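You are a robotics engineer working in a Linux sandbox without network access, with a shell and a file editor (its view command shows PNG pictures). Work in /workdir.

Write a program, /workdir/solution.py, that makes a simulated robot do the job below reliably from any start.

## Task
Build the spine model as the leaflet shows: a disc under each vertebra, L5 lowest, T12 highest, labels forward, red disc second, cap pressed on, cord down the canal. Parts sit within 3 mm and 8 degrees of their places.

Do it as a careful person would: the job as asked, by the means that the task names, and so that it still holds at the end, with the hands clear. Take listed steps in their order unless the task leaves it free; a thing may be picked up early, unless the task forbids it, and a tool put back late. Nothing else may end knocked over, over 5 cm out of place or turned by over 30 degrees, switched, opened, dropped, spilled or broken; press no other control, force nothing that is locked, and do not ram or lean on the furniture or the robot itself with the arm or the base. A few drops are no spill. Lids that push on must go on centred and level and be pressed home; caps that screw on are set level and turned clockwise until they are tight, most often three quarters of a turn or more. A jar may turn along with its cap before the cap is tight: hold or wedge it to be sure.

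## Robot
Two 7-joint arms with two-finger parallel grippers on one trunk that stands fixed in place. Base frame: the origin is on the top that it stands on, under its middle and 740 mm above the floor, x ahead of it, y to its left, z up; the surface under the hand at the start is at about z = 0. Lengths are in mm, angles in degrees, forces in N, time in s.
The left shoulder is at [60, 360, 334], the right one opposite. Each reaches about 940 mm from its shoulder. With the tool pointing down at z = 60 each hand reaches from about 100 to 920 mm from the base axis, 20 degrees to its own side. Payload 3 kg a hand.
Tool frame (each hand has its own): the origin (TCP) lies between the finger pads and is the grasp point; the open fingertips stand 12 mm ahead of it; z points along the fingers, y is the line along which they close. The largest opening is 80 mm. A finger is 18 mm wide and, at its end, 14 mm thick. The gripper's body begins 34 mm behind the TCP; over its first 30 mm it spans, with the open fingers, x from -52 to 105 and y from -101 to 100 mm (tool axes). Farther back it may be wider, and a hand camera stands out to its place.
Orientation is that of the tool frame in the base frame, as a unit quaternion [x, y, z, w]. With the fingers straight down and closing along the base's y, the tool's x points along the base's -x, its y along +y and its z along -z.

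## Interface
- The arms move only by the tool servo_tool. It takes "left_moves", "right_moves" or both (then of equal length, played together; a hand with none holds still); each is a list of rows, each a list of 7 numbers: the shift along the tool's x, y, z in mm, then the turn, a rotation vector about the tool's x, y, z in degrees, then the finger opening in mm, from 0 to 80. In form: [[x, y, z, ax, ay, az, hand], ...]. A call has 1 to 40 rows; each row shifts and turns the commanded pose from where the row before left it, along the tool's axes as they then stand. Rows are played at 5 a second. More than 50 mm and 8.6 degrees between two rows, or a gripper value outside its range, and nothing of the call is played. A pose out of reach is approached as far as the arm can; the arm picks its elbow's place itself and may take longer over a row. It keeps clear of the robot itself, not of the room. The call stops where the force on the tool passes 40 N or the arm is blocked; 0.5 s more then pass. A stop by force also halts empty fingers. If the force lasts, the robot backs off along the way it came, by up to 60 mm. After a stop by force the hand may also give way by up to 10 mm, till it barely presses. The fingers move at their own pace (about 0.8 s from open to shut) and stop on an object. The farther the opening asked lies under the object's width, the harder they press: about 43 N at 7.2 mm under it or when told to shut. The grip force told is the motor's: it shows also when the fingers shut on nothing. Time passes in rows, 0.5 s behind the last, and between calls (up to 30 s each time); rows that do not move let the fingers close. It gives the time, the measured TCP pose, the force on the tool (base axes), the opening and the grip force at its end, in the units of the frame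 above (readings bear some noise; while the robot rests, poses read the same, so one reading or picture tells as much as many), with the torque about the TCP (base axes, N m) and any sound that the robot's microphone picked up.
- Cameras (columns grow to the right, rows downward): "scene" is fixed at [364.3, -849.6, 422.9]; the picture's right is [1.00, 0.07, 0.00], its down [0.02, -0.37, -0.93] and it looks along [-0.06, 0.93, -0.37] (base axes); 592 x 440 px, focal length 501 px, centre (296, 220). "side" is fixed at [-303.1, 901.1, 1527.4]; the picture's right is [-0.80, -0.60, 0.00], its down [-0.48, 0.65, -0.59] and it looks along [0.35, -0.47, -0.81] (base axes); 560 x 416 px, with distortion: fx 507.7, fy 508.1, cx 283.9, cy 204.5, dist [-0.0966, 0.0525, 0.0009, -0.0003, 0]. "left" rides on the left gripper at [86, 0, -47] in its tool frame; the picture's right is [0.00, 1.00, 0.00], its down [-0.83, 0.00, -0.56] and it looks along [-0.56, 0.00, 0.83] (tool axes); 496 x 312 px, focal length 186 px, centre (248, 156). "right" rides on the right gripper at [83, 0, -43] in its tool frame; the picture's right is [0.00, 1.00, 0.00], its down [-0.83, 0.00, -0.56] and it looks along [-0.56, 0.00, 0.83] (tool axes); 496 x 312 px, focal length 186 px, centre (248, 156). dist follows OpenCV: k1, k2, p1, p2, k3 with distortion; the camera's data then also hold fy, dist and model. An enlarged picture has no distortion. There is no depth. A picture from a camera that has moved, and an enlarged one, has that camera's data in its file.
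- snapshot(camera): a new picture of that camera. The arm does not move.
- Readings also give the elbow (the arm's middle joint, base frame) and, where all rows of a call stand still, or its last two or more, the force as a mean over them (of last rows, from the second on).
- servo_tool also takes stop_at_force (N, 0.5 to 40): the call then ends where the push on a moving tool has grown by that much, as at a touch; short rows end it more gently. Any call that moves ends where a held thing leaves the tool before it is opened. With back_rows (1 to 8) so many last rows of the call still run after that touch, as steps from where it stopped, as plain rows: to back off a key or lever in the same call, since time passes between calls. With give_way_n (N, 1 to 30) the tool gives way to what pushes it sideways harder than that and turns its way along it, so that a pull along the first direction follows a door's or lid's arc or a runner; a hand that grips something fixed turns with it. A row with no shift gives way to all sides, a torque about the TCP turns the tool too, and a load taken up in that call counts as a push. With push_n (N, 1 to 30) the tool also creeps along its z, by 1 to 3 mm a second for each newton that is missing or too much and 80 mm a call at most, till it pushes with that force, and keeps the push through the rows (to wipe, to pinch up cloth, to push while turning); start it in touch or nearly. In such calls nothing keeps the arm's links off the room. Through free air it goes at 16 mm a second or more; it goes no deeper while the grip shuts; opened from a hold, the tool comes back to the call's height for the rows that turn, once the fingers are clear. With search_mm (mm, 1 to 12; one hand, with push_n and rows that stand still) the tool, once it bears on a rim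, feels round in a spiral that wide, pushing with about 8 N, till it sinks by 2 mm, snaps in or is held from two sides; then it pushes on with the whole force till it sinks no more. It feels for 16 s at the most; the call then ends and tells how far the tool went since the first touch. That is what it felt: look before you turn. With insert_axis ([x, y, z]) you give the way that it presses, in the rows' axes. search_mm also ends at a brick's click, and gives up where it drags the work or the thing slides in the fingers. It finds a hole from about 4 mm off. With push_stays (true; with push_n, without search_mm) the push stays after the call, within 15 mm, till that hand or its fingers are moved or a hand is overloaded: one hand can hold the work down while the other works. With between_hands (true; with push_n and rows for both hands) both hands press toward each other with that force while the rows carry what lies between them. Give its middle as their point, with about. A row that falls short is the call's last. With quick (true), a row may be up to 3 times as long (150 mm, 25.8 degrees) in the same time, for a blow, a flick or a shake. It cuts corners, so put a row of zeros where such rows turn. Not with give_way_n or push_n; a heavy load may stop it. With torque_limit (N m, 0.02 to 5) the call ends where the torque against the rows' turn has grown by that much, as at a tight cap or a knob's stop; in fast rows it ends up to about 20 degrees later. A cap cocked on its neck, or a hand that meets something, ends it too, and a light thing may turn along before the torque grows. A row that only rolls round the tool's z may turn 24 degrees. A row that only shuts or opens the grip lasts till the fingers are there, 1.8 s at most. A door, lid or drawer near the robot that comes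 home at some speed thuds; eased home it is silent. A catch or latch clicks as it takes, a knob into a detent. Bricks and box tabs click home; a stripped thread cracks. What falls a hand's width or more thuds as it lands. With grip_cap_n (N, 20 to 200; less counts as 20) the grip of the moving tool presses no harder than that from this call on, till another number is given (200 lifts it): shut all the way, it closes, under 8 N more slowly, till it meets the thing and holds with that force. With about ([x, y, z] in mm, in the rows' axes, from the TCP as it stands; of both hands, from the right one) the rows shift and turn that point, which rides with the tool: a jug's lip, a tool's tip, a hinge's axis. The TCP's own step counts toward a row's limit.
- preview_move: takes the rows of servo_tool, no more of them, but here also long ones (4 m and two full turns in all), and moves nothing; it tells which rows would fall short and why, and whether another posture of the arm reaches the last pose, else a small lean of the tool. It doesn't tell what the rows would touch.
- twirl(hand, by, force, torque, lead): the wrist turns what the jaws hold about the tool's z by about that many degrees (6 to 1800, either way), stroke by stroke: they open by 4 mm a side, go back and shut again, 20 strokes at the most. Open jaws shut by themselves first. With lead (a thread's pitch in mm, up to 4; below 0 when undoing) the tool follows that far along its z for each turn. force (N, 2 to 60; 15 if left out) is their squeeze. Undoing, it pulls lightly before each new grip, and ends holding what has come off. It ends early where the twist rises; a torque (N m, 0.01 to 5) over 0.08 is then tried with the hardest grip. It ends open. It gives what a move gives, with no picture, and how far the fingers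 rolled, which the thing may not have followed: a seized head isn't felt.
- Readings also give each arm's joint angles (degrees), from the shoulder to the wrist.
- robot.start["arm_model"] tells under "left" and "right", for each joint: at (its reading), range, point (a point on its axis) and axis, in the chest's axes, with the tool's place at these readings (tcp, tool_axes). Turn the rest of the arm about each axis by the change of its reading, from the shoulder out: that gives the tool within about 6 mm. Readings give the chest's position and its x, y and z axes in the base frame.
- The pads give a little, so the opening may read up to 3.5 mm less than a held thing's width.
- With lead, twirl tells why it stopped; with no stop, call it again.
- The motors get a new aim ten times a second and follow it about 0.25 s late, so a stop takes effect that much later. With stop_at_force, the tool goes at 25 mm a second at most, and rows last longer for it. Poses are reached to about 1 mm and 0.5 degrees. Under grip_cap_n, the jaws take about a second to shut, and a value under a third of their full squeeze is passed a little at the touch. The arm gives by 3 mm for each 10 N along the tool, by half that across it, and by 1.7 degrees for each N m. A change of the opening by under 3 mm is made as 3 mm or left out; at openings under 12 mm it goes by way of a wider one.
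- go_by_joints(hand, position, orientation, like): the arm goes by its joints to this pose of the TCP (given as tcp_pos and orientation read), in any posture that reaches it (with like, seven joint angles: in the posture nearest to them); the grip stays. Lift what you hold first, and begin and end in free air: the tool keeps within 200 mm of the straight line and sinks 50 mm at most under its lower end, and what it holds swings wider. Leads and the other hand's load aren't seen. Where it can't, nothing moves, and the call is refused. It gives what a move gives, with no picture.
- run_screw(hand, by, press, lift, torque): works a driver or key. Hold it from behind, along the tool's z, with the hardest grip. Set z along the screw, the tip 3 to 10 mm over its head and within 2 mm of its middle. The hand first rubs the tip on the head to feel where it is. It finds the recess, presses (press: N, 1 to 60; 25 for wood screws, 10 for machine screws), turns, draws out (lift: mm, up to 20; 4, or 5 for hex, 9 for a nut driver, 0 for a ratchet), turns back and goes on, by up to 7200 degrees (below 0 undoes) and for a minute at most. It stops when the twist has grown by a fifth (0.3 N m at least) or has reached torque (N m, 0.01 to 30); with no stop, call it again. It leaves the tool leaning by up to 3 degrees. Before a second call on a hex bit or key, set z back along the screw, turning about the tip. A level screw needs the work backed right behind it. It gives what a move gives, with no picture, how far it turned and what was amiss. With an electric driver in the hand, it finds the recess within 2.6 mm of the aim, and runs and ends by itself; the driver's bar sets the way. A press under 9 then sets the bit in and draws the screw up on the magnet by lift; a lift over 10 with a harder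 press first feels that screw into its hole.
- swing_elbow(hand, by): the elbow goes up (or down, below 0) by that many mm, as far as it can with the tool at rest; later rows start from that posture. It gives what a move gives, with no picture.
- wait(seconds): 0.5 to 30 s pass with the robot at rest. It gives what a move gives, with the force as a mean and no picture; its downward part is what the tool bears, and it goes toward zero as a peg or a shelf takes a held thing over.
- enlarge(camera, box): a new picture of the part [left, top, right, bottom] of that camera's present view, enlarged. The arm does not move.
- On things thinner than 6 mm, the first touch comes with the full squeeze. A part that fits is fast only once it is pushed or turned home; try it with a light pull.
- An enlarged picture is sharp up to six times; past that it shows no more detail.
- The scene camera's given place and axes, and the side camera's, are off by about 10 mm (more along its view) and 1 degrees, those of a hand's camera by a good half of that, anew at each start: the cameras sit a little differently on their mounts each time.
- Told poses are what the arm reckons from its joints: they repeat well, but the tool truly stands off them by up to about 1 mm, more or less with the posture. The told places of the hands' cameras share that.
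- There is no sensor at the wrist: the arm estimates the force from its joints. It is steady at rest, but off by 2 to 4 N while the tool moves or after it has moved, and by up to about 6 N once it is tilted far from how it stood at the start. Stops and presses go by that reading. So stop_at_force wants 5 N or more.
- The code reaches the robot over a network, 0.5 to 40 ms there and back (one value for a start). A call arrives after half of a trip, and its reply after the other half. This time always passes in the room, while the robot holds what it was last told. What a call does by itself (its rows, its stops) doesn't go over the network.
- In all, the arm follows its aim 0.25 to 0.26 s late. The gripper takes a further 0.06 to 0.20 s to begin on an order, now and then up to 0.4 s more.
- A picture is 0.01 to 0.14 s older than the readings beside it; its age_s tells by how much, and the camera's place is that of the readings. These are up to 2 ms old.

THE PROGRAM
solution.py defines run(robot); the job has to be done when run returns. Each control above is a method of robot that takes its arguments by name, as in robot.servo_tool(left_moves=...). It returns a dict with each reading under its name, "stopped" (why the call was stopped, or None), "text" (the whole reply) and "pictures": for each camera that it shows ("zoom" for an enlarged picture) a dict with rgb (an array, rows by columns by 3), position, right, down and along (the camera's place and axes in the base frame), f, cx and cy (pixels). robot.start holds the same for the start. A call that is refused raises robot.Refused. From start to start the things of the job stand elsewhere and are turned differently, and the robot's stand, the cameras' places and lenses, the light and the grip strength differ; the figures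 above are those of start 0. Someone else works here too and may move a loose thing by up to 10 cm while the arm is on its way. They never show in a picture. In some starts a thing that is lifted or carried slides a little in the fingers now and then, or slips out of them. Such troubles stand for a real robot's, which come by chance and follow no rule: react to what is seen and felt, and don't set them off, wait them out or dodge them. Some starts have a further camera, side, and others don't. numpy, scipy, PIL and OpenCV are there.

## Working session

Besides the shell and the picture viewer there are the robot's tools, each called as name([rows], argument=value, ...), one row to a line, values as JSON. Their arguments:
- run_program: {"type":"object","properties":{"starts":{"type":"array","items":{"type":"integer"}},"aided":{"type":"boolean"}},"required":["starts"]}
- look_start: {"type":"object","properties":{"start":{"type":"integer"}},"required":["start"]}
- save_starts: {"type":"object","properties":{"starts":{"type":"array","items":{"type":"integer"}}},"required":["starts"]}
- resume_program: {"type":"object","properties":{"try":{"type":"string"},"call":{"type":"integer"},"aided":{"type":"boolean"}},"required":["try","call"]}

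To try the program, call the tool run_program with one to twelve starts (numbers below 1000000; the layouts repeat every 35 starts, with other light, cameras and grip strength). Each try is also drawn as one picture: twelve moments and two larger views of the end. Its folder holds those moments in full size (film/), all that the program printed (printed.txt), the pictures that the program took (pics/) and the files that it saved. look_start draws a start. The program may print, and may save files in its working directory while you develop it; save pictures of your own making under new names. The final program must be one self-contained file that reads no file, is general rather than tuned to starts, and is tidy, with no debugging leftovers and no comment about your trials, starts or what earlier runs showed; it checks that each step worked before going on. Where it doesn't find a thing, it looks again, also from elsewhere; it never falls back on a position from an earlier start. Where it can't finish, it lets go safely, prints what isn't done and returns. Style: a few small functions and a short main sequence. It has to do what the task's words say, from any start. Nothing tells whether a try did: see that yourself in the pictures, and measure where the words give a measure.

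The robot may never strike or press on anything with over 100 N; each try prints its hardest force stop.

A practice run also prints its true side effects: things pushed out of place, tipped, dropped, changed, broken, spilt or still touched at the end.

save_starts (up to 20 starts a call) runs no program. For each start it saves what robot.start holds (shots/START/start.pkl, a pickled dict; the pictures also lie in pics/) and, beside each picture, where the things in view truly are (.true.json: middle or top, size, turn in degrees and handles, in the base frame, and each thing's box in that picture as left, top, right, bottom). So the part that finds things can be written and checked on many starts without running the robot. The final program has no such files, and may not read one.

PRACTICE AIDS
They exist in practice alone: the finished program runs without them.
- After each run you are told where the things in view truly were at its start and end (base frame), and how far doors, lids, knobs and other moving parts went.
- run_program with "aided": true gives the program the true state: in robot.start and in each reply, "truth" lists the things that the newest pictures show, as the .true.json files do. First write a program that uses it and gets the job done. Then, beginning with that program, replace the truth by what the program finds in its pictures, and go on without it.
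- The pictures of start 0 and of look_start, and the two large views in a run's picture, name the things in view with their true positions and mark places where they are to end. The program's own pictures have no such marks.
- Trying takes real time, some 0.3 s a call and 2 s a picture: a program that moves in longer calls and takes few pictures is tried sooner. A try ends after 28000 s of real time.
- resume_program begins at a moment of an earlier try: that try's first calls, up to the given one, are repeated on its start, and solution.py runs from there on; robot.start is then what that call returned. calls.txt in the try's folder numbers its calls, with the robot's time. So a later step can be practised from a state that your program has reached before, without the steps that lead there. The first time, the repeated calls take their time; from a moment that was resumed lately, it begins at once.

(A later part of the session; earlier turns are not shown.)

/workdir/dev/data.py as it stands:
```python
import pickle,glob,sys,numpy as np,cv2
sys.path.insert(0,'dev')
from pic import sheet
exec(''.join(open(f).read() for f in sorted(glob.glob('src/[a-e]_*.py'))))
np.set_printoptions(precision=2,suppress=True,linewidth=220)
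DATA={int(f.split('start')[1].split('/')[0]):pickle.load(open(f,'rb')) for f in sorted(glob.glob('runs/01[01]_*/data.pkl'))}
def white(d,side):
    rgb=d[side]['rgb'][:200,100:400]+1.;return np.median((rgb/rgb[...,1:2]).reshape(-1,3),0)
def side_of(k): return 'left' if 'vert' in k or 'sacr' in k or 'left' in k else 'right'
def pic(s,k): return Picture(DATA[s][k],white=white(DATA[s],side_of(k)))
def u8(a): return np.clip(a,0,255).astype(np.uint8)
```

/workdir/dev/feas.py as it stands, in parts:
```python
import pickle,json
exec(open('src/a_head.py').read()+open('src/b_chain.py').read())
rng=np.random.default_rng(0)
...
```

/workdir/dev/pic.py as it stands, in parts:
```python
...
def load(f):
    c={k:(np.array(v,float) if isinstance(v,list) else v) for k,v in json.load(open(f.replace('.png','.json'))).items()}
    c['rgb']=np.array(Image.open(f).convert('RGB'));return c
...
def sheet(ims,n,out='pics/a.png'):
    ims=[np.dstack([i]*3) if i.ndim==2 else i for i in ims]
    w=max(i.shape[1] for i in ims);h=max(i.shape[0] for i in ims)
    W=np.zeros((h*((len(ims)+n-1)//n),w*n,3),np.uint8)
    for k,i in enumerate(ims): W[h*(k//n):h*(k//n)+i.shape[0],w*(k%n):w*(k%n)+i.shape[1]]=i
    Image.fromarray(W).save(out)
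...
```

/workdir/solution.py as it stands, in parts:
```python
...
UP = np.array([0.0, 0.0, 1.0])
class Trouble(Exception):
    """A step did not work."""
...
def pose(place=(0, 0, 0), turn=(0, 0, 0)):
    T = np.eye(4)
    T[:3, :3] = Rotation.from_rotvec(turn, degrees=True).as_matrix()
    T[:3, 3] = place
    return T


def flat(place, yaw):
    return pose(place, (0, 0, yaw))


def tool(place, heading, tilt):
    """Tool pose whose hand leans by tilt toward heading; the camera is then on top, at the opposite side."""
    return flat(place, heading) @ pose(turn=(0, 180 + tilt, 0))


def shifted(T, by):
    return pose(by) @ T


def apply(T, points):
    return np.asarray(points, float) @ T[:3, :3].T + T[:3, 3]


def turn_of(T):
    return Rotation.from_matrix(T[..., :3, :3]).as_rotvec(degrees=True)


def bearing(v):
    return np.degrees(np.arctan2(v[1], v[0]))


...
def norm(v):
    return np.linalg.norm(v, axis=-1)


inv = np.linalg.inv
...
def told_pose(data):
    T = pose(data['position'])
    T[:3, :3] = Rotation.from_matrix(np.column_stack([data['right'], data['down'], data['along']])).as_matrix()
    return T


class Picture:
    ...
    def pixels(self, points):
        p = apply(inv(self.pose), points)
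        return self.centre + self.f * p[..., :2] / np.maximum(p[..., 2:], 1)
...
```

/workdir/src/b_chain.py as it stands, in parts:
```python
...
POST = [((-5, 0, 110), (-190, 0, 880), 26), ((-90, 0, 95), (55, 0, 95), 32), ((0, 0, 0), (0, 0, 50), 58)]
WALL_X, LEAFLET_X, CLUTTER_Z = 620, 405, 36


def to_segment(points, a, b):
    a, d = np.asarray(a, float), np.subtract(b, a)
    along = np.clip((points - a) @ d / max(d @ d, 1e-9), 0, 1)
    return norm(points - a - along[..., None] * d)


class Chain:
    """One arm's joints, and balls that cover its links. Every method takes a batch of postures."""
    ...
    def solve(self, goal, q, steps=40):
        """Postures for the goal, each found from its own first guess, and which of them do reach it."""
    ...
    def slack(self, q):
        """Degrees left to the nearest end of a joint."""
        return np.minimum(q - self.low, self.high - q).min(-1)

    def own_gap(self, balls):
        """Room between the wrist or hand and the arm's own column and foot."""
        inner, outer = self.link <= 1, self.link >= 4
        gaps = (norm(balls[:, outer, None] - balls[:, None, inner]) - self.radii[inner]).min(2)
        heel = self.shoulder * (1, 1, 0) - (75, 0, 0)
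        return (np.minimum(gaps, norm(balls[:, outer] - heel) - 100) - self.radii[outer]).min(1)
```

View /workdir/pics/a.png

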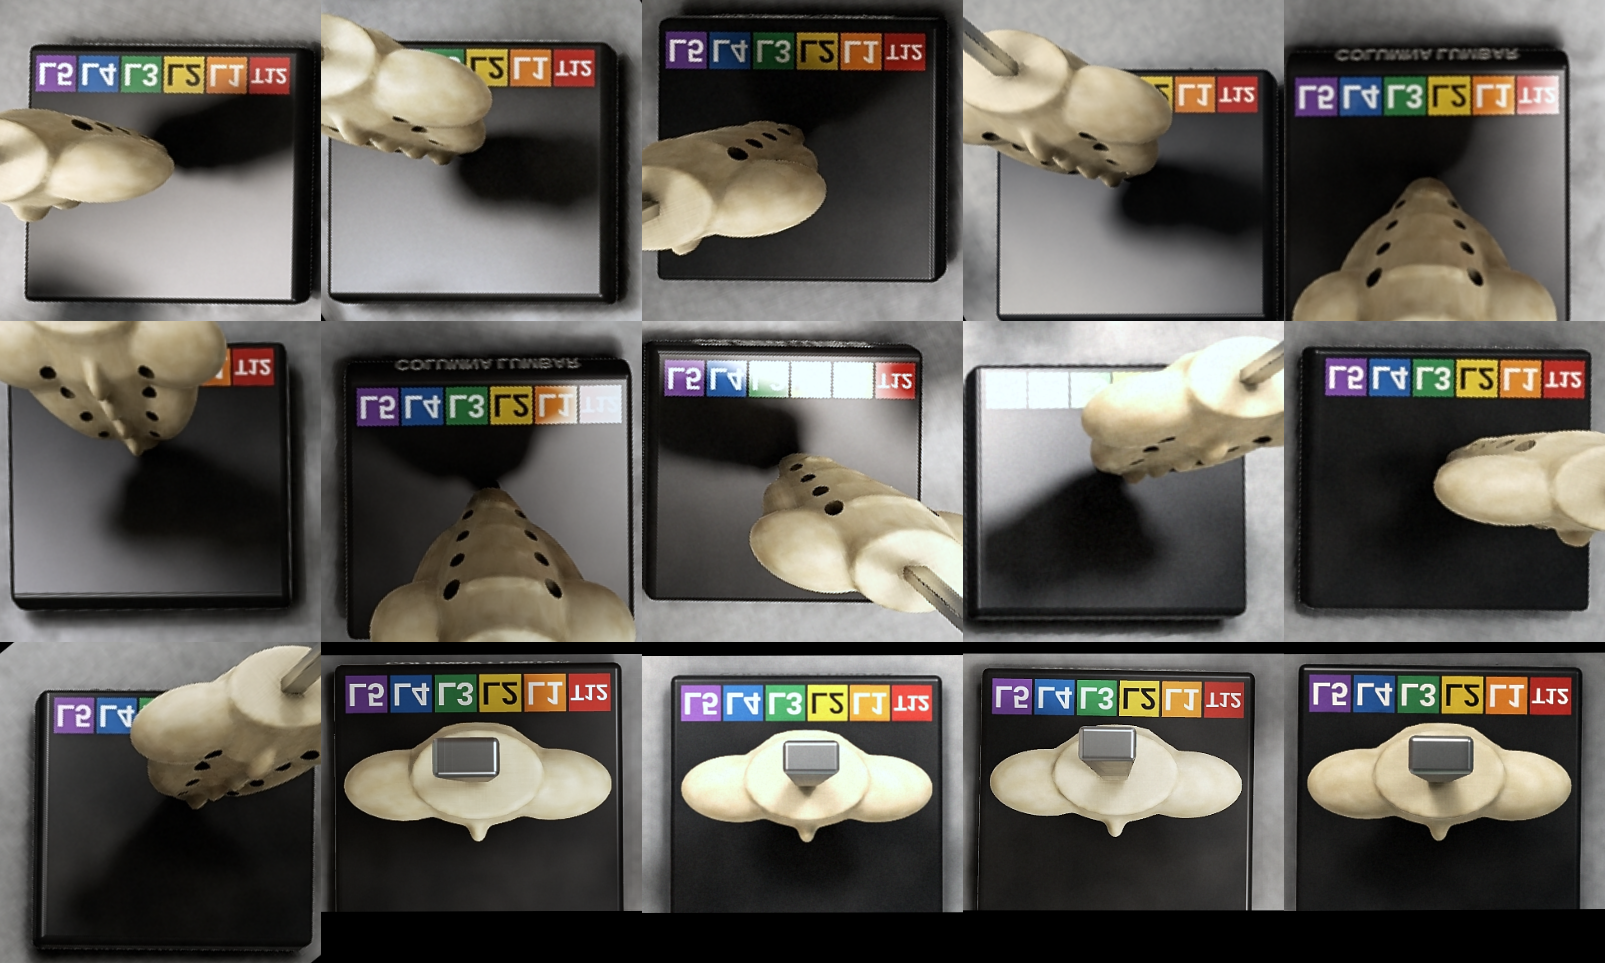

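```bash
cd /workdir && cat runs/011_start2/log.txt | head -3; python - <<'E'
s=open('src/b_chain.py').read()
s=s.replace("WALL_X, LEAFLET_X, CLUTTER_Z = 620, 405, 36\n","")
open('src/b_chain.py','w').write(s)
E
cat > src/c_arm.py <<'E'
# ---------------------------------------------------------------- moving

TILT = 34            # at this lean the hand's camera looks straight down, and the rod passes the hand
FLY_Z = 400
BODY_GAP = 33        # the robot keeps at least this far from itself
EASY = 12            # a route with so many mm to spare is an easy one
ROD_TOP = 321


class Room:
    """What the arms have to keep off."""

    def __init__(self):
        self.stand = None        # pose of the rod's foot
        self.middle = -50        # y between the two trays
        self.leaflet = 395       # x of the leaflet's lower edge; it leans back toward the wall

    def gap(self, balls, hand, at_rod):
        x, y, z = np.moveaxis(balls, -1, 0)
        leaflet = np.max([(self.leaflet + 0.65 * z - x) / 1.2, z - 265, self.middle + 30 - y], 0)
        gaps = [self.leaflet + 210 - x, leaflet, np.where(hand, np.inf, z - 36)]
        if self.stand is not None:
            sacrum = to_segment(balls, *apply(self.stand, [(-35, 5, 80), (35, 5, 80)])) - 22
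            rod = to_segment(balls, *apply(self.stand, [(0, 0, 0), (0, 0, ROD_TOP)])) - 18
            spine = to_segment(balls, *apply(self.stand, [(0, 25, 130), (0, 25, ROD_TOP - 40)])) - 48
            gaps += [sacrum, np.where(hand & at_rod, np.inf, np.minimum(rod, spine))]
        return np.min(gaps, 0)


def between(a, b, step, turn_step=8):
    """Poses on the straight way from a (left out) to b."""
    shift, turn = b[:3, 3] - a[:3, 3], turn_of(inv(a) @ b)
    n = max(1, int(np.ceil(max(norm(shift) / step, norm(turn) / turn_step))))
    return [shifted(a @ pose(turn=turn * k / n), shift * k / n) for k in range(1, n + 1)]


class Arm:
    def __init__(self, robot, side, room):
        self.robot, self.side, self.room = robot, side, room
        self.sign = 1 if side == 'left' else -1
        self.chain = Chain(robot.start['arm_model'][side], robot.start['chest position'])
        self.other = None
        self.opening = 80
        self.read(robot.start)
        self.told_mount = inv(self.T) @ told_pose(robot.start['pictures'][side])
        self.camera_fix, self.white = np.eye(4), 1

    def read(self, reply):
        self.T = pose(reply[self.side + '_tcp_pos'])
        self.T[:3, :3] = Rotation.from_quat(reply[self.side + '_orientation']).as_matrix()
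        self.q = np.array(reply[self.side + '_joint angles'])
        self.width = reply[self.side + '_grip_width']
        self.force = np.array(reply[self.side + '_ft_force'])
        return reply

    def rows(self, rows, **options):
        """Plays the rows; tells whether they ran to their end."""
        for k in range(0, len(rows), 40):
            moves = [[*map(float, row), float(self.opening)] for row in rows[k:k + 40]]
            if self.read(self.robot.servo_tool(**{self.side + '_moves': moves}, **options))['stopped']:
                return False
        return True

    def move(self, *route, step=40, **options):
        path = [self.T]
        for goal in route:
            path += between(path[-1], goal, step)
        steps = [inv(a) @ b for a, b in zip(path, path[1:])]
        return self.rows([[*s[:3, 3], *turn_of(s)] for s in steps], **options)

    def rise(self, by, **options):
        return self.move(shifted(self.T, by * UP), **options)

    def grip(self, opening):
        self.opening = opening
        self.rows([[0] * 6])

    def home(self, like=tool((0, 0, 0), 0, TILT)):
        """The pose high over this arm's tray, turned like the given one."""
        return shifted(like, (390, self.room.middle + 420 * self.sign, FLY_Z) - like[:3, 3])

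    def margin(self, q, at_rod):
        """How many mm each posture has to spare: to the robot itself, to the room and to the joints' ends."""
        chain, other = self.chain, self.other.chain
        balls = chain.balls(q)
        body = [to_segment(balls, a, b) - r for a, b, r in POST]
        body.append((norm(balls[:, :, None] - other.balls(self.other.q)[0]) - other.radii).min(2))
        spare = np.minimum(np.min(body, 0) - BODY_GAP, self.room.gap(balls, chain.link == 6, at_rod)) - chain.radii
        return np.min([spare[:, chain.link > 0].min(1), chain.own_gap(balls) - BODY_GAP, 3 * (chain.slack(q) - 1)], 0)

    def trace(self, q, route, at_rod):
        """The least margin on the route for each posture that it is begun in, and the postures at its end."""
        least = np.full(len(q), np.inf)
        for a, b in zip(route[:1] + route, route):
            for goal in between(a, b, 45, 14):
                q, reached = self.chain.solve(goal, q, 4)
                least = np.minimum(least, np.where(reached, self.margin(q, at_rod), -np.inf))
        return least, q

    def spare(self, route, at_rod=False):
        """The least margin on the route if it is begun from where the arm is."""
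        return self.trace(self.q[None], [self.T] + route, at_rod)[0][0]

    def postures(self, route, at_rod=False):
        """Postures at the route's first pose from which the whole route is clear, and their margins."""
        guesses = np.random.default_rng(0).uniform((-150, -60, -150, 80, -130, 0, -200),
                                                   (150, 90, 150, 170, 130, 150, 110), (120, 7))
        q, reached = self.chain.solve(route[-1], np.vstack([self.q, guesses]))
        q = q[reached & (self.margin(q, at_rod) > 0)]
        if not len(q):
            return q, np.zeros(0)
        q = self.trace(q, route[::-1], at_rod)[1]
        least = self.trace(q, route, at_rod)[0]
        return q[least > 0], least[least > 0]

    def ease(self, route, at_rod=False):
        return self.postures(route, at_rod)[1].max(initial=-1)

    def begin(self, route, at_rod=False):
        """Goes to the route's first pose, in a posture from which the rest is clear."""
        q, least = self.postures(route, at_rod)
        enough = np.clip(least.max(initial=0) - 3, 0, EASY)
        if self.spare(route, at_rod) > enough:
            return self.move(route[0])
        for like in q[np.argsort(0.03 * norm(q - self.q) - np.minimum(least, 2 * EASY))][:12:2]:
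            if self.jump(route[0], like) and self.spare(route, at_rod) > enough - 6:
                return True
        raise Trouble(f'the {self.side} arm finds no clear way')

    def jump(self, goal, like):
        try:
            self.read(self.robot.go_by_joints(hand=self.side, position=goal[:3, 3].tolist(), like=like.tolist(),
                                              orientation=Rotation.from_matrix(goal[:3, :3]).as_quat().tolist()))
        except self.robot.Refused:
            return False
        return True

    def camera(self, T):
        return T @ self.told_mount @ self.camera_fix

    def eye_over(self, T, place):
        """The tool's pose, shifted sideways till its camera stands straight over the place."""
        return shifted(T, (place - self.camera(T)[:3, 3]) * (1, 1, 0))

    def picture(self, around=None, radius=0):
        """The hand camera's whole view, or a close-up of a ball in the room."""
        if around is None:
            return Picture(self.robot.snapshot(camera=self.side)['pictures'][self.side], self.camera_fix, self.white)
        whole = Picture(self.robot.start['pictures'][self.side])
        whole.pose = self.camera(self.T)
        ring = whole.pixels(around + radius * np.vstack([whole.pose[:3, :2].T, -whole.pose[:3, :2].T]))
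        size = np.array(whole.rgb.shape[1::-1])
        half = size * np.clip((np.ptp(ring, axis=0) / size).max(), 1 / 6, 0.9) / 2
        middle = np.clip(ring.mean(0), half, size - half)
        reply = self.robot.enlarge(camera=self.side, box=[*(middle - half).tolist(), *(middle + half).tolist()])
        return Picture(reply['pictures']['zoom'], self.camera_fix, self.white)


E
cat > dev/main_data.py <<'E'
def run(robot):
    import pickle,traceback;out={};log=open('log.txt','w')
    try: work(robot,out,log)
    except Exception: traceback.print_exc()
    pickle.dump(out,open('data.pkl','wb'))
def work(robot,out,log):
    np.set_printoptions(precision=2,suppress=True)
    room=Room();L,R=Arm(robot,'left',room),Arm(robot,'right',room);L.other=R;R.other=L
    TT=robot.start['truth'];st=[t for t in TT if 'sacrum' in t['name']][0];out['truth']=TT
    S=flat(np.array(st['centre'])*(1,1,0),st['yaw'])@pose((0,-10,0))
    def keep(n,A,*a):
        p=A.picture(*a)
        out[n]=dict(rgb=(p.rgb-1).round().astype(np.uint8),f=p.f,cx=p.centre[0],cy=p.centre[1],position=p.told[:3,3],right=p.told[:3,0],down=p.told[:3,1],along=p.told[:3,2],T=A.T,side=A.side,width=A.width)
    for A in (R,L): A.move(shifted(A.T,(-20,0,FLY_Z-A.T[2,3])),A.home())
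    L.begin([tool((310,-50,FLY_Z),0,TILT)]);keep('mid',L);keep('midzoom',L,np.array([260,-50,12]),190)
    room.stand=S;room.middle=S[1,3];room.leaflet=450+[t['centre'][0]-684 for t in TT if 'health' in t['name']][0]
    def P_of(t):
        c=t['centre']
        if 'vert' in t['name']: return flat((c[0],c[1],c[2]+10),t['yaw'])@pose((0,-27,0))
        if 'disc' in t['name']: return flat((c[0],c[1],c[2]+5),t['yaw'])
        if 'cap' in t['name']: return flat((c[0],c[1],c[2]+12),0)
        return flat(c,t['yaw'])
    for A in (L,R):
        A.begin([A.home()]);keep(A.side,A)
    for A,name in ((L,'purple'),(R,'bulging')):
        P=P_of([t for t in TT if name in t['name']][0]);c=P[:3,3];h0=bearing(c-A.chain.shoulder)
        for k,(dh,t,off) in enumerate([(0,34,(0,-120,280)),(0,34,(0,120,280)),(50,34,(0,0,110)),(0,12,(0,0,110)),(0,55,(0,0,110)),(-50,34,(0,0,110)),(0,34,(0,0,70))]):
            T=tool(c+off,dh,t);m=A.spare([T]);print(A.side,k,m,file=log)
            if m>0: A.move(T);keep(f'cal{A.side}{k}',A,c,40)
        A.move(A.home())
    nd=0
    for i,t in enumerate(TT):
        n=t['name']
        if 'health' in n or 'sacr' in n: continue
        P=P_of(t);A=L if 'vert' in n else R;rad=32
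        if 'vert' in n:
            gs=[((0,0,-2),90,34,66),((0,0,-2),270,34,66)][::1 if i%4 else -1]+[((0,50,-4),90,34,30)]
        elif 'disc' in n:
            hs=[[90,270],[90,270],[0,180],[45,225],[120,300],[270,90]][nd];nd+=1
            gs=[(apply(flat((0,0,0),h),(3,0,7)),h,34,53) for h in hs]
        elif 'cap' in n: gs=[((0,0,2),h,34,45) for h in (0,30,-30)]
        else: gs=[((0,25,4),90,34,30)];rad=100
        for off,h,tl,op in gs:
            G=P@tool(off,h,tl);H=shifted(G,45*UP);E=A.eye_over(H,P[:3,3]);route=[A.home(G),E,H,G]
            if A.ease(route)>EASY: break
        else: print(n,'no way',file=log);continue
        A.opening=op
        try: A.begin(route)
        except Trouble as e: print(e,file=log);continue
        A.move(E);keep(f'over {n}{i}',A,P[:3,3],rad);keep(f'overwide {n}{i}',A,P[:3,3],85)
        A.move(H,shifted(G,18*UP));ok=A.move(G,step=3,stop_at_force=8);e=(A.T-G)[:3,3];A.grip(0);w=A.width
        held=inv(A.T)@P;keep(f'down {n}{i}',A,(A.T@held)[:3,3],rad);out[f'down {n}{i}']['held']=held
        A.move(H,step=15);A.move(route[0]);keep(f'held {n}{i}',A,(A.T@held)[:3,3],rad);out[f'held {n}{i}']['held']=held
        print(n,off,h,ok,e,w,A.width,A.force,file=log)
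        if i in (1,2):
            for gain in (1,.6):
                T0=A.T;A.move(shifted(T0,(30,20,0)));A.move(T0);es=[]
                for z in (3,6,8,10,12,14):
                    g=shifted(T0,-z*UP);d=(g-A.T)[:3,3];A.move(shifted(A.T,d*(gain,gain,1)));es.append((A.T-g)[:3,3])
                A.rise(-10,step=1);es.append((A.T-g)[:3,3]);print(gain,*es,file=log)
        A.move(H,shifted(G,8*UP));A.move(G,step=2,stop_at_force=8);A.grip(op);A.move(H,route[0])
E
cat src/[a-d]_*.py dev/main_data.py > solution.py
```

```text
left 90 [-0.06 -0.    0.4 ] [-0.46 -0.3  -0.4 ] [ 0.64 -0.   -0.6 ] [-0.26 -0.1   0.6 ] [0.12 0.12 0.19]
right 90 [-0.29  0.46  0.5 ] [ 1.01 -0.24 -0.3 ] [ 0.01 -0.44  0.4 ] [-0.29  0.46 -0.6 ] [-0.25  0.08 -0.16]
```

run_program(starts=[27,28,2], aided=true)

```text
start 27: the program ran to its end; ended at 296 s after 221 calls; force stops 0; side effects: none; picture: runs/012_start27/film.png
truly, at the start (base frame, mm): sacrum stand middle [319.0, -174.0, 161.0], turned -106.0 degrees; spinal disc middle [109.0, -514.0, 5.0], turned -133.0 degrees; purple-tipped vertebra middle [363.0, 152.0, 20.0], turned -85.0 degrees; bulging disc middle [319.0, -421.0, 9.0], turned -102.0 degrees; blue-tipped vertebra middle [255.0, 248.0, 20.0], turned -94.0 degrees; spinal disc middle [258.0, -348.0, 9.0], turned -92.0 degrees; green-tipped vertebra middle [363.0, 50.0, 20.0], turned -90.0 degrees; spinal disc middle [313.0, -487.0, 9.0], turned -87.0 degrees; yellow-tipped vertebra middle [255.0, 152.0, 20.0], turned -85.0 degrees; spinal disc middle [252.0, -414.0, 9.0], turned -102.0 degrees; orange-tipped vertebra middle [366.0, 312.0, 21.0], turned -20.0 degrees; spinal disc middle [326.0, -355.0, 9.0], turned -92.0 degrees; red-tipped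 vertebra middle [256.0, 50.0, 20.0], turned -90.0 degrees; spinal cord rod middle [397.0, -451.0, 18.0], turned 174.0 degrees; end cap middle [271.0, -541.0, 16.0], turned -96.0 degrees; health booklet middle [684.0, -101.0, 388.0], turned -90.0 degrees
truly, at the end (base frame, mm): sacrum stand middle [319.0, -174.0, 161.0], turned -106.0 degrees; spinal disc middle [109.0, -514.0, 5.0], turned -133.0 degrees; purple-tipped vertebra middle [362.0, 152.0, 20.0], turned -85.0 degrees; bulging disc middle [321.0, -422.0, 9.0], turned -102.0 degrees; blue-tipped vertebra middle [255.0, 248.0, 20.0], turned -94.0 degrees; spinal disc middle [259.0, -348.0, 9.0], turned -92.0 degrees; green-tipped vertebra middle [362.0, 49.0, 20.0], turned -90.0 degrees; spinal disc middle [286.0, -463.0, 9.0], turned -42.0 degrees; yellow-tipped vertebra middle [256.0, 152.0, 20.0], turned -85.0 degrees; spinal disc middle [252.0, -414.0, 9.0], turned -102.0 degrees; orange-tipped vertebra middle [366.0, 311.0, 21.0], turned -20.0 degrees; spinal disc middle [326.0, -356.0, 9.0], turned -92.0 degrees; red-tipped vertebra middle [256.0, 50.0, 20.0], turned -90.0 degrees; spinal cord rod middle [397.0, -451.0, 18.0], turned 174.0 degrees; end cap middle [271.0, -541.0, 16.0], turned -96.0 degrees; health booklet middle [684.0, 74.0, 388.0], turned -90.0 degrees

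start 28: the program ran to its end; ended at 274 s after 204 calls; force stops 0; side effects: none; picture: runs/012_start28/film.png
truly, at the start (base frame, mm): sacrum stand middle [333.0, -153.0, 161.0], turned -118.0 degrees; spinal disc middle [86.0, -505.0, 5.0], turned 64.0 degrees; purple-tipped vertebra middle [354.0, 144.0, 20.0], turned -80.0 degrees; bulging disc middle [311.0, -390.0, 9.0], turned -98.0 degrees; blue-tipped vertebra middle [239.0, 231.0, 20.0], turned -89.0 degrees; spinal disc middle [246.0, -322.0, 9.0], turned -88.0 degrees; green-tipped vertebra middle [362.0, 42.0, 20.0], turned -85.0 degrees; spinal disc middle [309.0, -456.0, 9.0], turned -83.0 degrees; yellow-tipped vertebra middle [247.0, 135.0, 20.0], turned -80.0 degrees; spinal disc middle [244.0, -388.0, 9.0], turned -98.0 degrees; orange-tipped vertebra middle [347.0, 239.0, 20.0], turned -89.0 degrees; spinal disc middle [314.0, -324.0, 9.0], turned -88.0 degrees; red-tipped vertebra middle [255.0, 33.0, 20.0], turned -85.0 degrees; spinal cord rod middle [391.0, -415.0, 18.0], turned 178.0 degrees; end cap middle [130.0, -580.0, 12.0], turned 119.0 degrees; health booklet middle [684.0, -101.0, 388.0], turned -90.0 degrees
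truly, at the end (base frame, mm): sacrum stand middle [333.0, -153.0, 161.0], turned -118.0 degrees; spinal disc middle [86.0, -505.0, 5.0], turned 64.0 degrees; purple-tipped vertebra middle [354.0, 144.0, 20.0], turned -80.0 degrees; bulging disc middle [312.0, -391.0, 9.0], turned -98.0 degrees; blue-tipped vertebra middle [239.0, 230.0, 20.0], turned -90.0 degrees; spinal disc middle [247.0, -322.0, 9.0], turned -88.0 degrees; green-tipped vertebra middle [363.0, 41.0, 20.0], turned -86.0 degrees; spinal disc middle [310.0, -457.0, 9.0], turned -83.0 degrees; yellow-tipped vertebra middle [247.0, 135.0, 20.0], turned -79.0 degrees; spinal disc middle [244.0, -388.0, 9.0], turned -98.0 degrees; orange-tipped vertebra middle [347.0, 239.0, 20.0], turned -90.0 degrees; spinal disc middle [315.0, -324.0, 9.0], turned -88.0 degrees; red-tipped vertebra middle [255.0, 32.0, 20.0], turned -86.0 degrees; spinal cord rod middle [392.0, -415.0, 18.0], turned 178.0 degrees; end cap middle [129.0, -580.0, 12.0], turned 114.0 degrees; health booklet middle [684.0, 74.0, 388.0], turned -90.0 degrees

start 2: the program ran to its end; ended at 321 s after 237 calls; force stops 3, the hardest at 266 N; side effects: none; picture: runs/012_start2/film.png
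truly, at the start (base frame, mm): sacrum stand middle [204.0, 35.0, 161.0], turned -80.0 degrees; spinal disc middle [214.0, -297.0, 9.0], turned -4.0 degrees; purple-tipped vertebra middle [359.0, 344.0, 20.0], turned -85.0 degrees; bulging disc middle [301.0, -206.0, 9.0], turned -96.0 degrees; blue-tipped vertebra middle [252.0, 441.0, 20.0], turned -94.0 degrees; spinal disc middle [233.0, -140.0, 9.0], turned -86.0 degrees; green-tipped vertebra middle [358.0, 242.0, 20.0], turned -90.0 degrees; spinal disc middle [301.0, -272.0, 9.0], turned -81.0 degrees; yellow-tipped vertebra middle [251.0, 345.0, 20.0], turned -85.0 degrees; spinal disc middle [233.0, -206.0, 9.0], turned -96.0 degrees; orange-tipped vertebra middle [360.0, 440.0, 20.0], turned -94.0 degrees; spinal disc middle [301.0, -140.0, 9.0], turned -86.0 degrees; red-tipped vertebra middle [251.0, 243.0, 20.0], turned -90.0 degrees; spinal cord rod middle [381.0, -228.0, 18.0], turned 180.0 degrees; end cap middle [265.0, -330.0, 16.0], turned -90.0 degrees; health booklet middle [684.0, -76.0, 388.0], turned -90.0 degrees
truly, at the end (base frame, mm): sacrum stand middle [204.0, 35.0, 161.0], turned -80.0 degrees; spinal disc middle [215.0, -297.0, 9.0], turned -4.0 degrees; purple-tipped vertebra middle [357.0, 344.0, 20.0], turned -86.0 degrees; bulging disc middle [301.0, -206.0, 9.0], turned -96.0 degrees; blue-tipped vertebra middle [252.0, 443.0, 20.0], turned -93.0 degrees; spinal disc middle [234.0, -140.0, 9.0], turned -86.0 degrees; green-tipped vertebra middle [359.0, 243.0, 20.0], turned -90.0 degrees; spinal disc middle [278.0, -254.0, 9.0], turned -36.0 degrees; yellow-tipped vertebra middle [308.0, 437.0, 43.0], turned -94.0 degrees; spinal disc middle [234.0, -206.0, 9.0], turned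 -96.0 degrees; orange-tipped vertebra middle [359.0, 441.0, 20.0], turned -94.0 degrees; spinal disc middle [301.0, -141.0, 9.0], turned -86.0 degrees; red-tipped vertebra middle [251.0, 243.0, 20.0], turned -90.0 degrees; spinal cord rod middle [380.0, -227.0, 18.0], turned 0.0 degrees; end cap middle [266.0, -330.0, 16.0], turned -90.0 degrees; health booklet middle [684.0, 274.0, 388.0], turned -90.0 degrees
```

```bash
cd /workdir; cat runs/012_start2/log.txt | cut -c1-230; grep -v '^left\|^right' runs/012_start27/log.txt | cut -c1-200; grep -n -i "stop\|heard" runs/012_start2/calls.txt | grep -v stop_at | head; head -c 600 runs/012_start2/calls.txt; ls runs/012_start2
```

```text
left 0 86.50787467736609
left 1 82.99748214396797
left 2 33.312934576831196
left 3 6.828485991520296
left 4 6.252648257049373
left 5 35.92916058790482
left 6 37.79737125803885
right 0 63.92652077839594
right 1 55.089642677857725
right 2 47.09301625170809
right 3 10.917508576568792
right 4 10.6876610616942
right 5 20.06935569625125
right 6 19.49844426846903
spinal disc no way
purple-tipped vertebra (0, 0, -2) 90 True [0.4  0.35 0.3 ] 50.9 50.9 [-1.5 -0.9 -1.1]
1 [-0.4  0.3  0.6] [ 0.4  0.2 -0.5] [ 0.7 -0.7  0.2] [-0.7  0.1 -0.1] [-0.1  0.2 -0.1] [-0.3  0.1  0.9] [ 0.7  0.5 -9.5]
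0.6 [ 0.1 -0.3 -0.2] [ 0.   0.1 -0.1] [-0.2  0.1  0.7] [ 0.1  0.2 -0.6] [0.  0.4 0.3] [0.1 0.3 0.1] [ 0.7 -0.5 -9.8]
bulging disc [0. 3. 7.] 90 True [ 0.32  0.11 -0.3 ] 44.3 44.3 [-1.2  0.3 -0.7]
blue-tipped vertebra (0, 0, -2) 90 True [ 0.23 -0.48 -0.4 ] 48.3 48.3 [-1.9 -1.2 -0.4]
spinal disc no way
green-tipped vertebra (0, 0, -2) 90 True [-0.1 -0.4  1. ] 46.1 46.1 [-2.3 -0.3  0.5]
spinal disc [2.12 2.12 7.  ] 45 True [ 0.57 -0.24  0.4 ] 0.0 0.0 [-1.9 -1.6 -0.2]
yellow-tipped vertebra (0, 50, -4) 90 False [ 0.29 -0.7  18.  ] 0.0 0.0 [-2.1 -1.1 -0.3]
spinal disc [-1.5  2.6  7. ] 120 True [0.46 0.38 0.3 ] 41.4 41.4 [-0.8 -0.4  0.2]
orange-tipped vertebra (0, 0, -2) 90 False [-0.77  1.02 34.8 ] 0.0 0.0 [-2.4 -1.2 -0.5]
spinal disc [0. 3. 7.] 90 True [ 0.91  0.19 -0.2 ] 44.3 44.3 [-1.  -0.6 -0.5]
red-tipped vertebra (0, 0, -2) 90 True [ 0.1 -0.2  0.7] 38.7 38.7 [-2.1 -0.5 -1.4]
spinal cord rod (0, 25, 4) 90 True [-0.6 -0.5  0.1] 9.0 8.6 [-2.1 -0.6  0.1]
end cap (0, 0, 2) 0 True [ 0.  -0.7  0.2] 25.9 25.9 [-1.4 -0.7 -0.3]
spinal disc no way
purple-tipped vertebra (0, 0, -2) 90 True [-0.    0.25 -0.3 ] 50.8 50.8 [0.1 0.4 2.7]
1 [ 0.   1.  -0.2] [-0.1 -0.1 -0.6] [ 1.1 -0.1  0.3] [-0.8  0.1  0.1] [0.6 0.2 0.3] [-0.9 -0.1 -0.2] [-0.4  0.  -9.9]
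0.6 [-0.1 -0.6  0.3] [0.  0.8 0.1] [ 0.  -0.4 -0.2] [-0.2 -0.6  0.1] [ 0.   0.6 -0.2] [ 0.1 -0.1  0.1] [  0.4   0.2 -10. ]
bulging disc [0. 3. 7.] 90 True [ 0.07 -0.08  0.  ] 44.6 44.6 [ 0.  -2.5 -1.6]
blue-tipped vertebra (0, 0, -2) 90 True [ 0.13 -0.28 -0.4 ] 48.5 48.5 [-0.2 -0.3  0.9]
spinal disc no way
green-tipped vertebra (0, 0, -2) 90 True [ 1.1 -0.2  0.1] 45.9 45.9 [0.2 0.8 1.4]
spinal disc [2.12 2.12 7.  ] 45 True [ 0.07 -0.49  0.4 ] 0.0 0.0 [ 0.  -1.7 -1.1]
yellow-tipped vertebra (0, 0, -2) 90 True [-0.8  -0.45  0.2 ] 43.6 43.6 [ 0.3 -0.3  0.3]
spinal disc no way
orange-tipped vertebra (0, 0, -2) 90 True [0.23 0.67 0.2 ] 41.2 41.2 [-0.2 -0.8 -0.1]
spinal disc [0. 3. 7.] 90 True [ 0. -1.  0.] 44.6 44.6 [ 1.2 -2.8 -1.8]
red-tipped vertebra (0, 0, -2) 90 True [ 0.3 -0.2 -0.4] 38.9 38.9 [ 1.7 -1.8  0.3]
spinal cord rod (0, 25, 4) 90 True [ 0.11 -0.44  0.4 ] 8.9 8.9 [ 0.4 -2.5 -0.3]
end cap (0, 0, 2) 0 True [ 0.2 -1.  -0.2] 25.7 25.7 [ 0.  -2.1 -1.8]
1 3.5 s servo_tool
2 5.8 s servo_tool
3 9.3 s servo_tool
4 9.3 s snapshot
5 9.4 s enlarge
6 13.3 s servo_tool
7 13.3 s snapshot
8 15.2 s servo_tool
9 15.3 s snapshot
10 17.2 s servo_tool
11 17.2 s enlarge
12 19.1 s servo_tool
13 19.1 s enlarge
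14 21.1 s servo_tool
15 21.1 s enlarge
16 23.8 s servo_tool
17 23.8 s enlarge
18 25.5 s servo_tool
19 25.5 s enlarge
20 27.4 s servo_tool
21 27.4 s enlarge
22 29.4 s servo_tool
23 29.4 s enlarge
24 31.7 s servo_tool
25 33.0 s servo_tool
26 33.0 s enlarge
27 34.9 s servo_tool
28 35.0 s enlarge
29 36.9 s servo_tool
30 36.9 s enlarge
31 38.8 s servo_tool
32calls.txt
data.pkl
film
film.png
log.txt
pics
printed.txt
solution.py
```

```bash
cd /workdir && cat >> dev/data.py <<'E'
D2={int(f.split('start')[1].split('/')[0]):pickle.load(open(f,'rb')) for f in sorted(glob.glob('runs/012_*/data.pkl'))}
def pic2(s,k): return Picture(D2[s][k],white=white(D2[s],D2[s][k]['side']))
E
cat > dev/v2.py <<'E'
exec(open('dev/data.py').read())
d=D2[2]
ks=[k for k in d if 'yellow' in k or 'orange' in k or 'disc7' in k]
print(ks)
sheet([cv2.resize(d[k]['rgb'],None,fx=.8,fy=.8,interpolation=cv2.INTER_AREA) for k in ks],4)
E
rm pics/a.png; python dev/v2.py; cat runs/012_start2/printed.txt | head
```

```text
['over spinal disc7', 'overwide spinal disc7', 'down spinal disc7', 'held spinal disc7', 'over yellow-tipped vertebra8', 'overwide yellow-tipped vertebra8', 'down yellow-tipped vertebra8', 'held yellow-tipped vertebra8', 'over orange-tipped vertebra10', 'overwide orange-tipped vertebra10', 'down orange-tipped vertebra10', 'held orange-tipped vertebra10']
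```

View /workdir/pics/a.png

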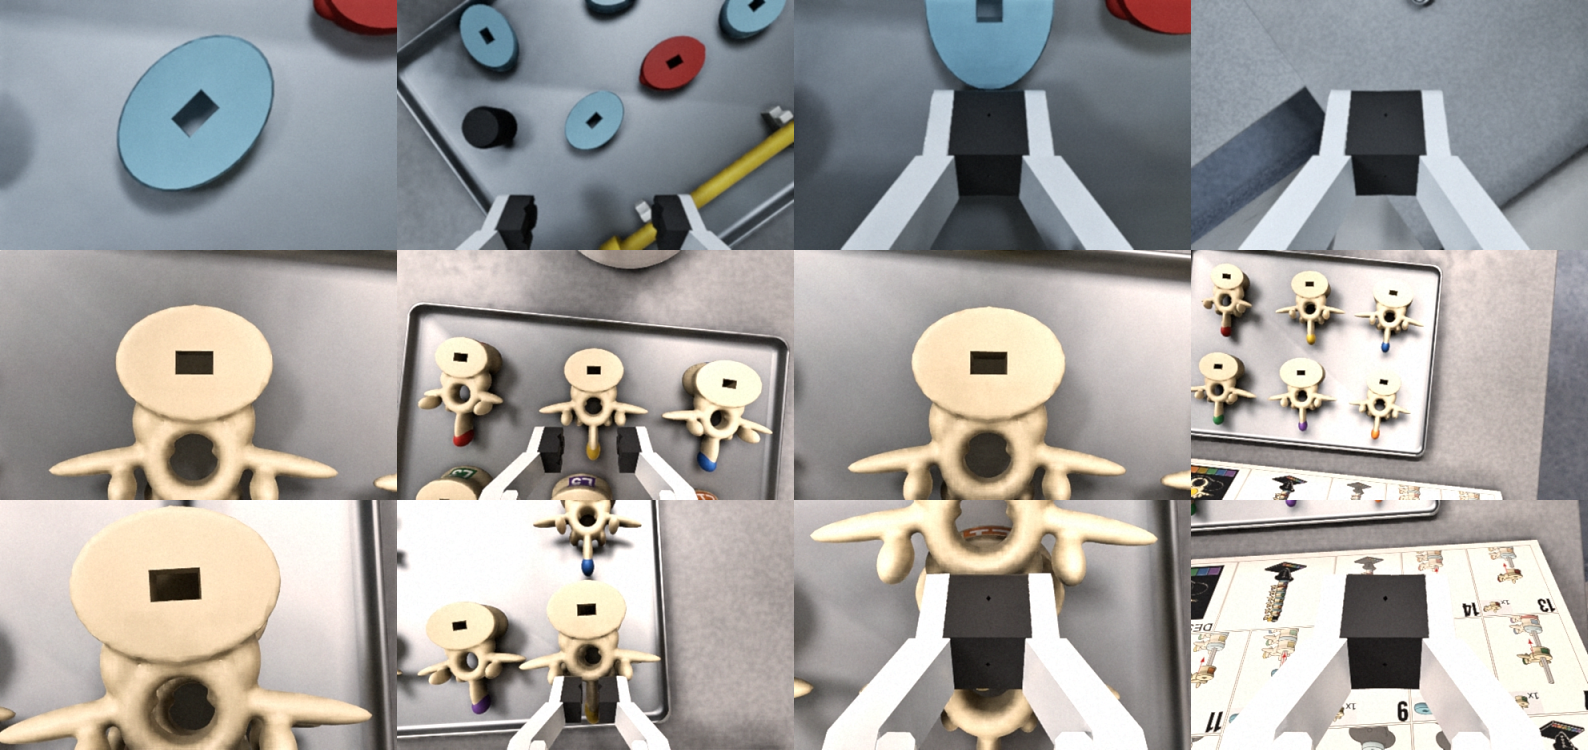

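```bash
cd /workdir && cat > dev/v2.py <<'E'
exec(open('dev/data.py').read())
ims=[]
for s,names in ((2,['disc9','disc3','vertebra2','cap14']),(27,['disc11','vertebra12','rod13']),(28,['disc11','vertebra6','cap14'])):
    d=D2[s]
    for n in names:
        ims+=[d[k]['rgb'] for k in d if k.endswith(n) and k.split()[0] in('over','held')]
sheet(ims,4)
E
rm pics/a.png; python dev/v2.py
```

```text
(no output)
```

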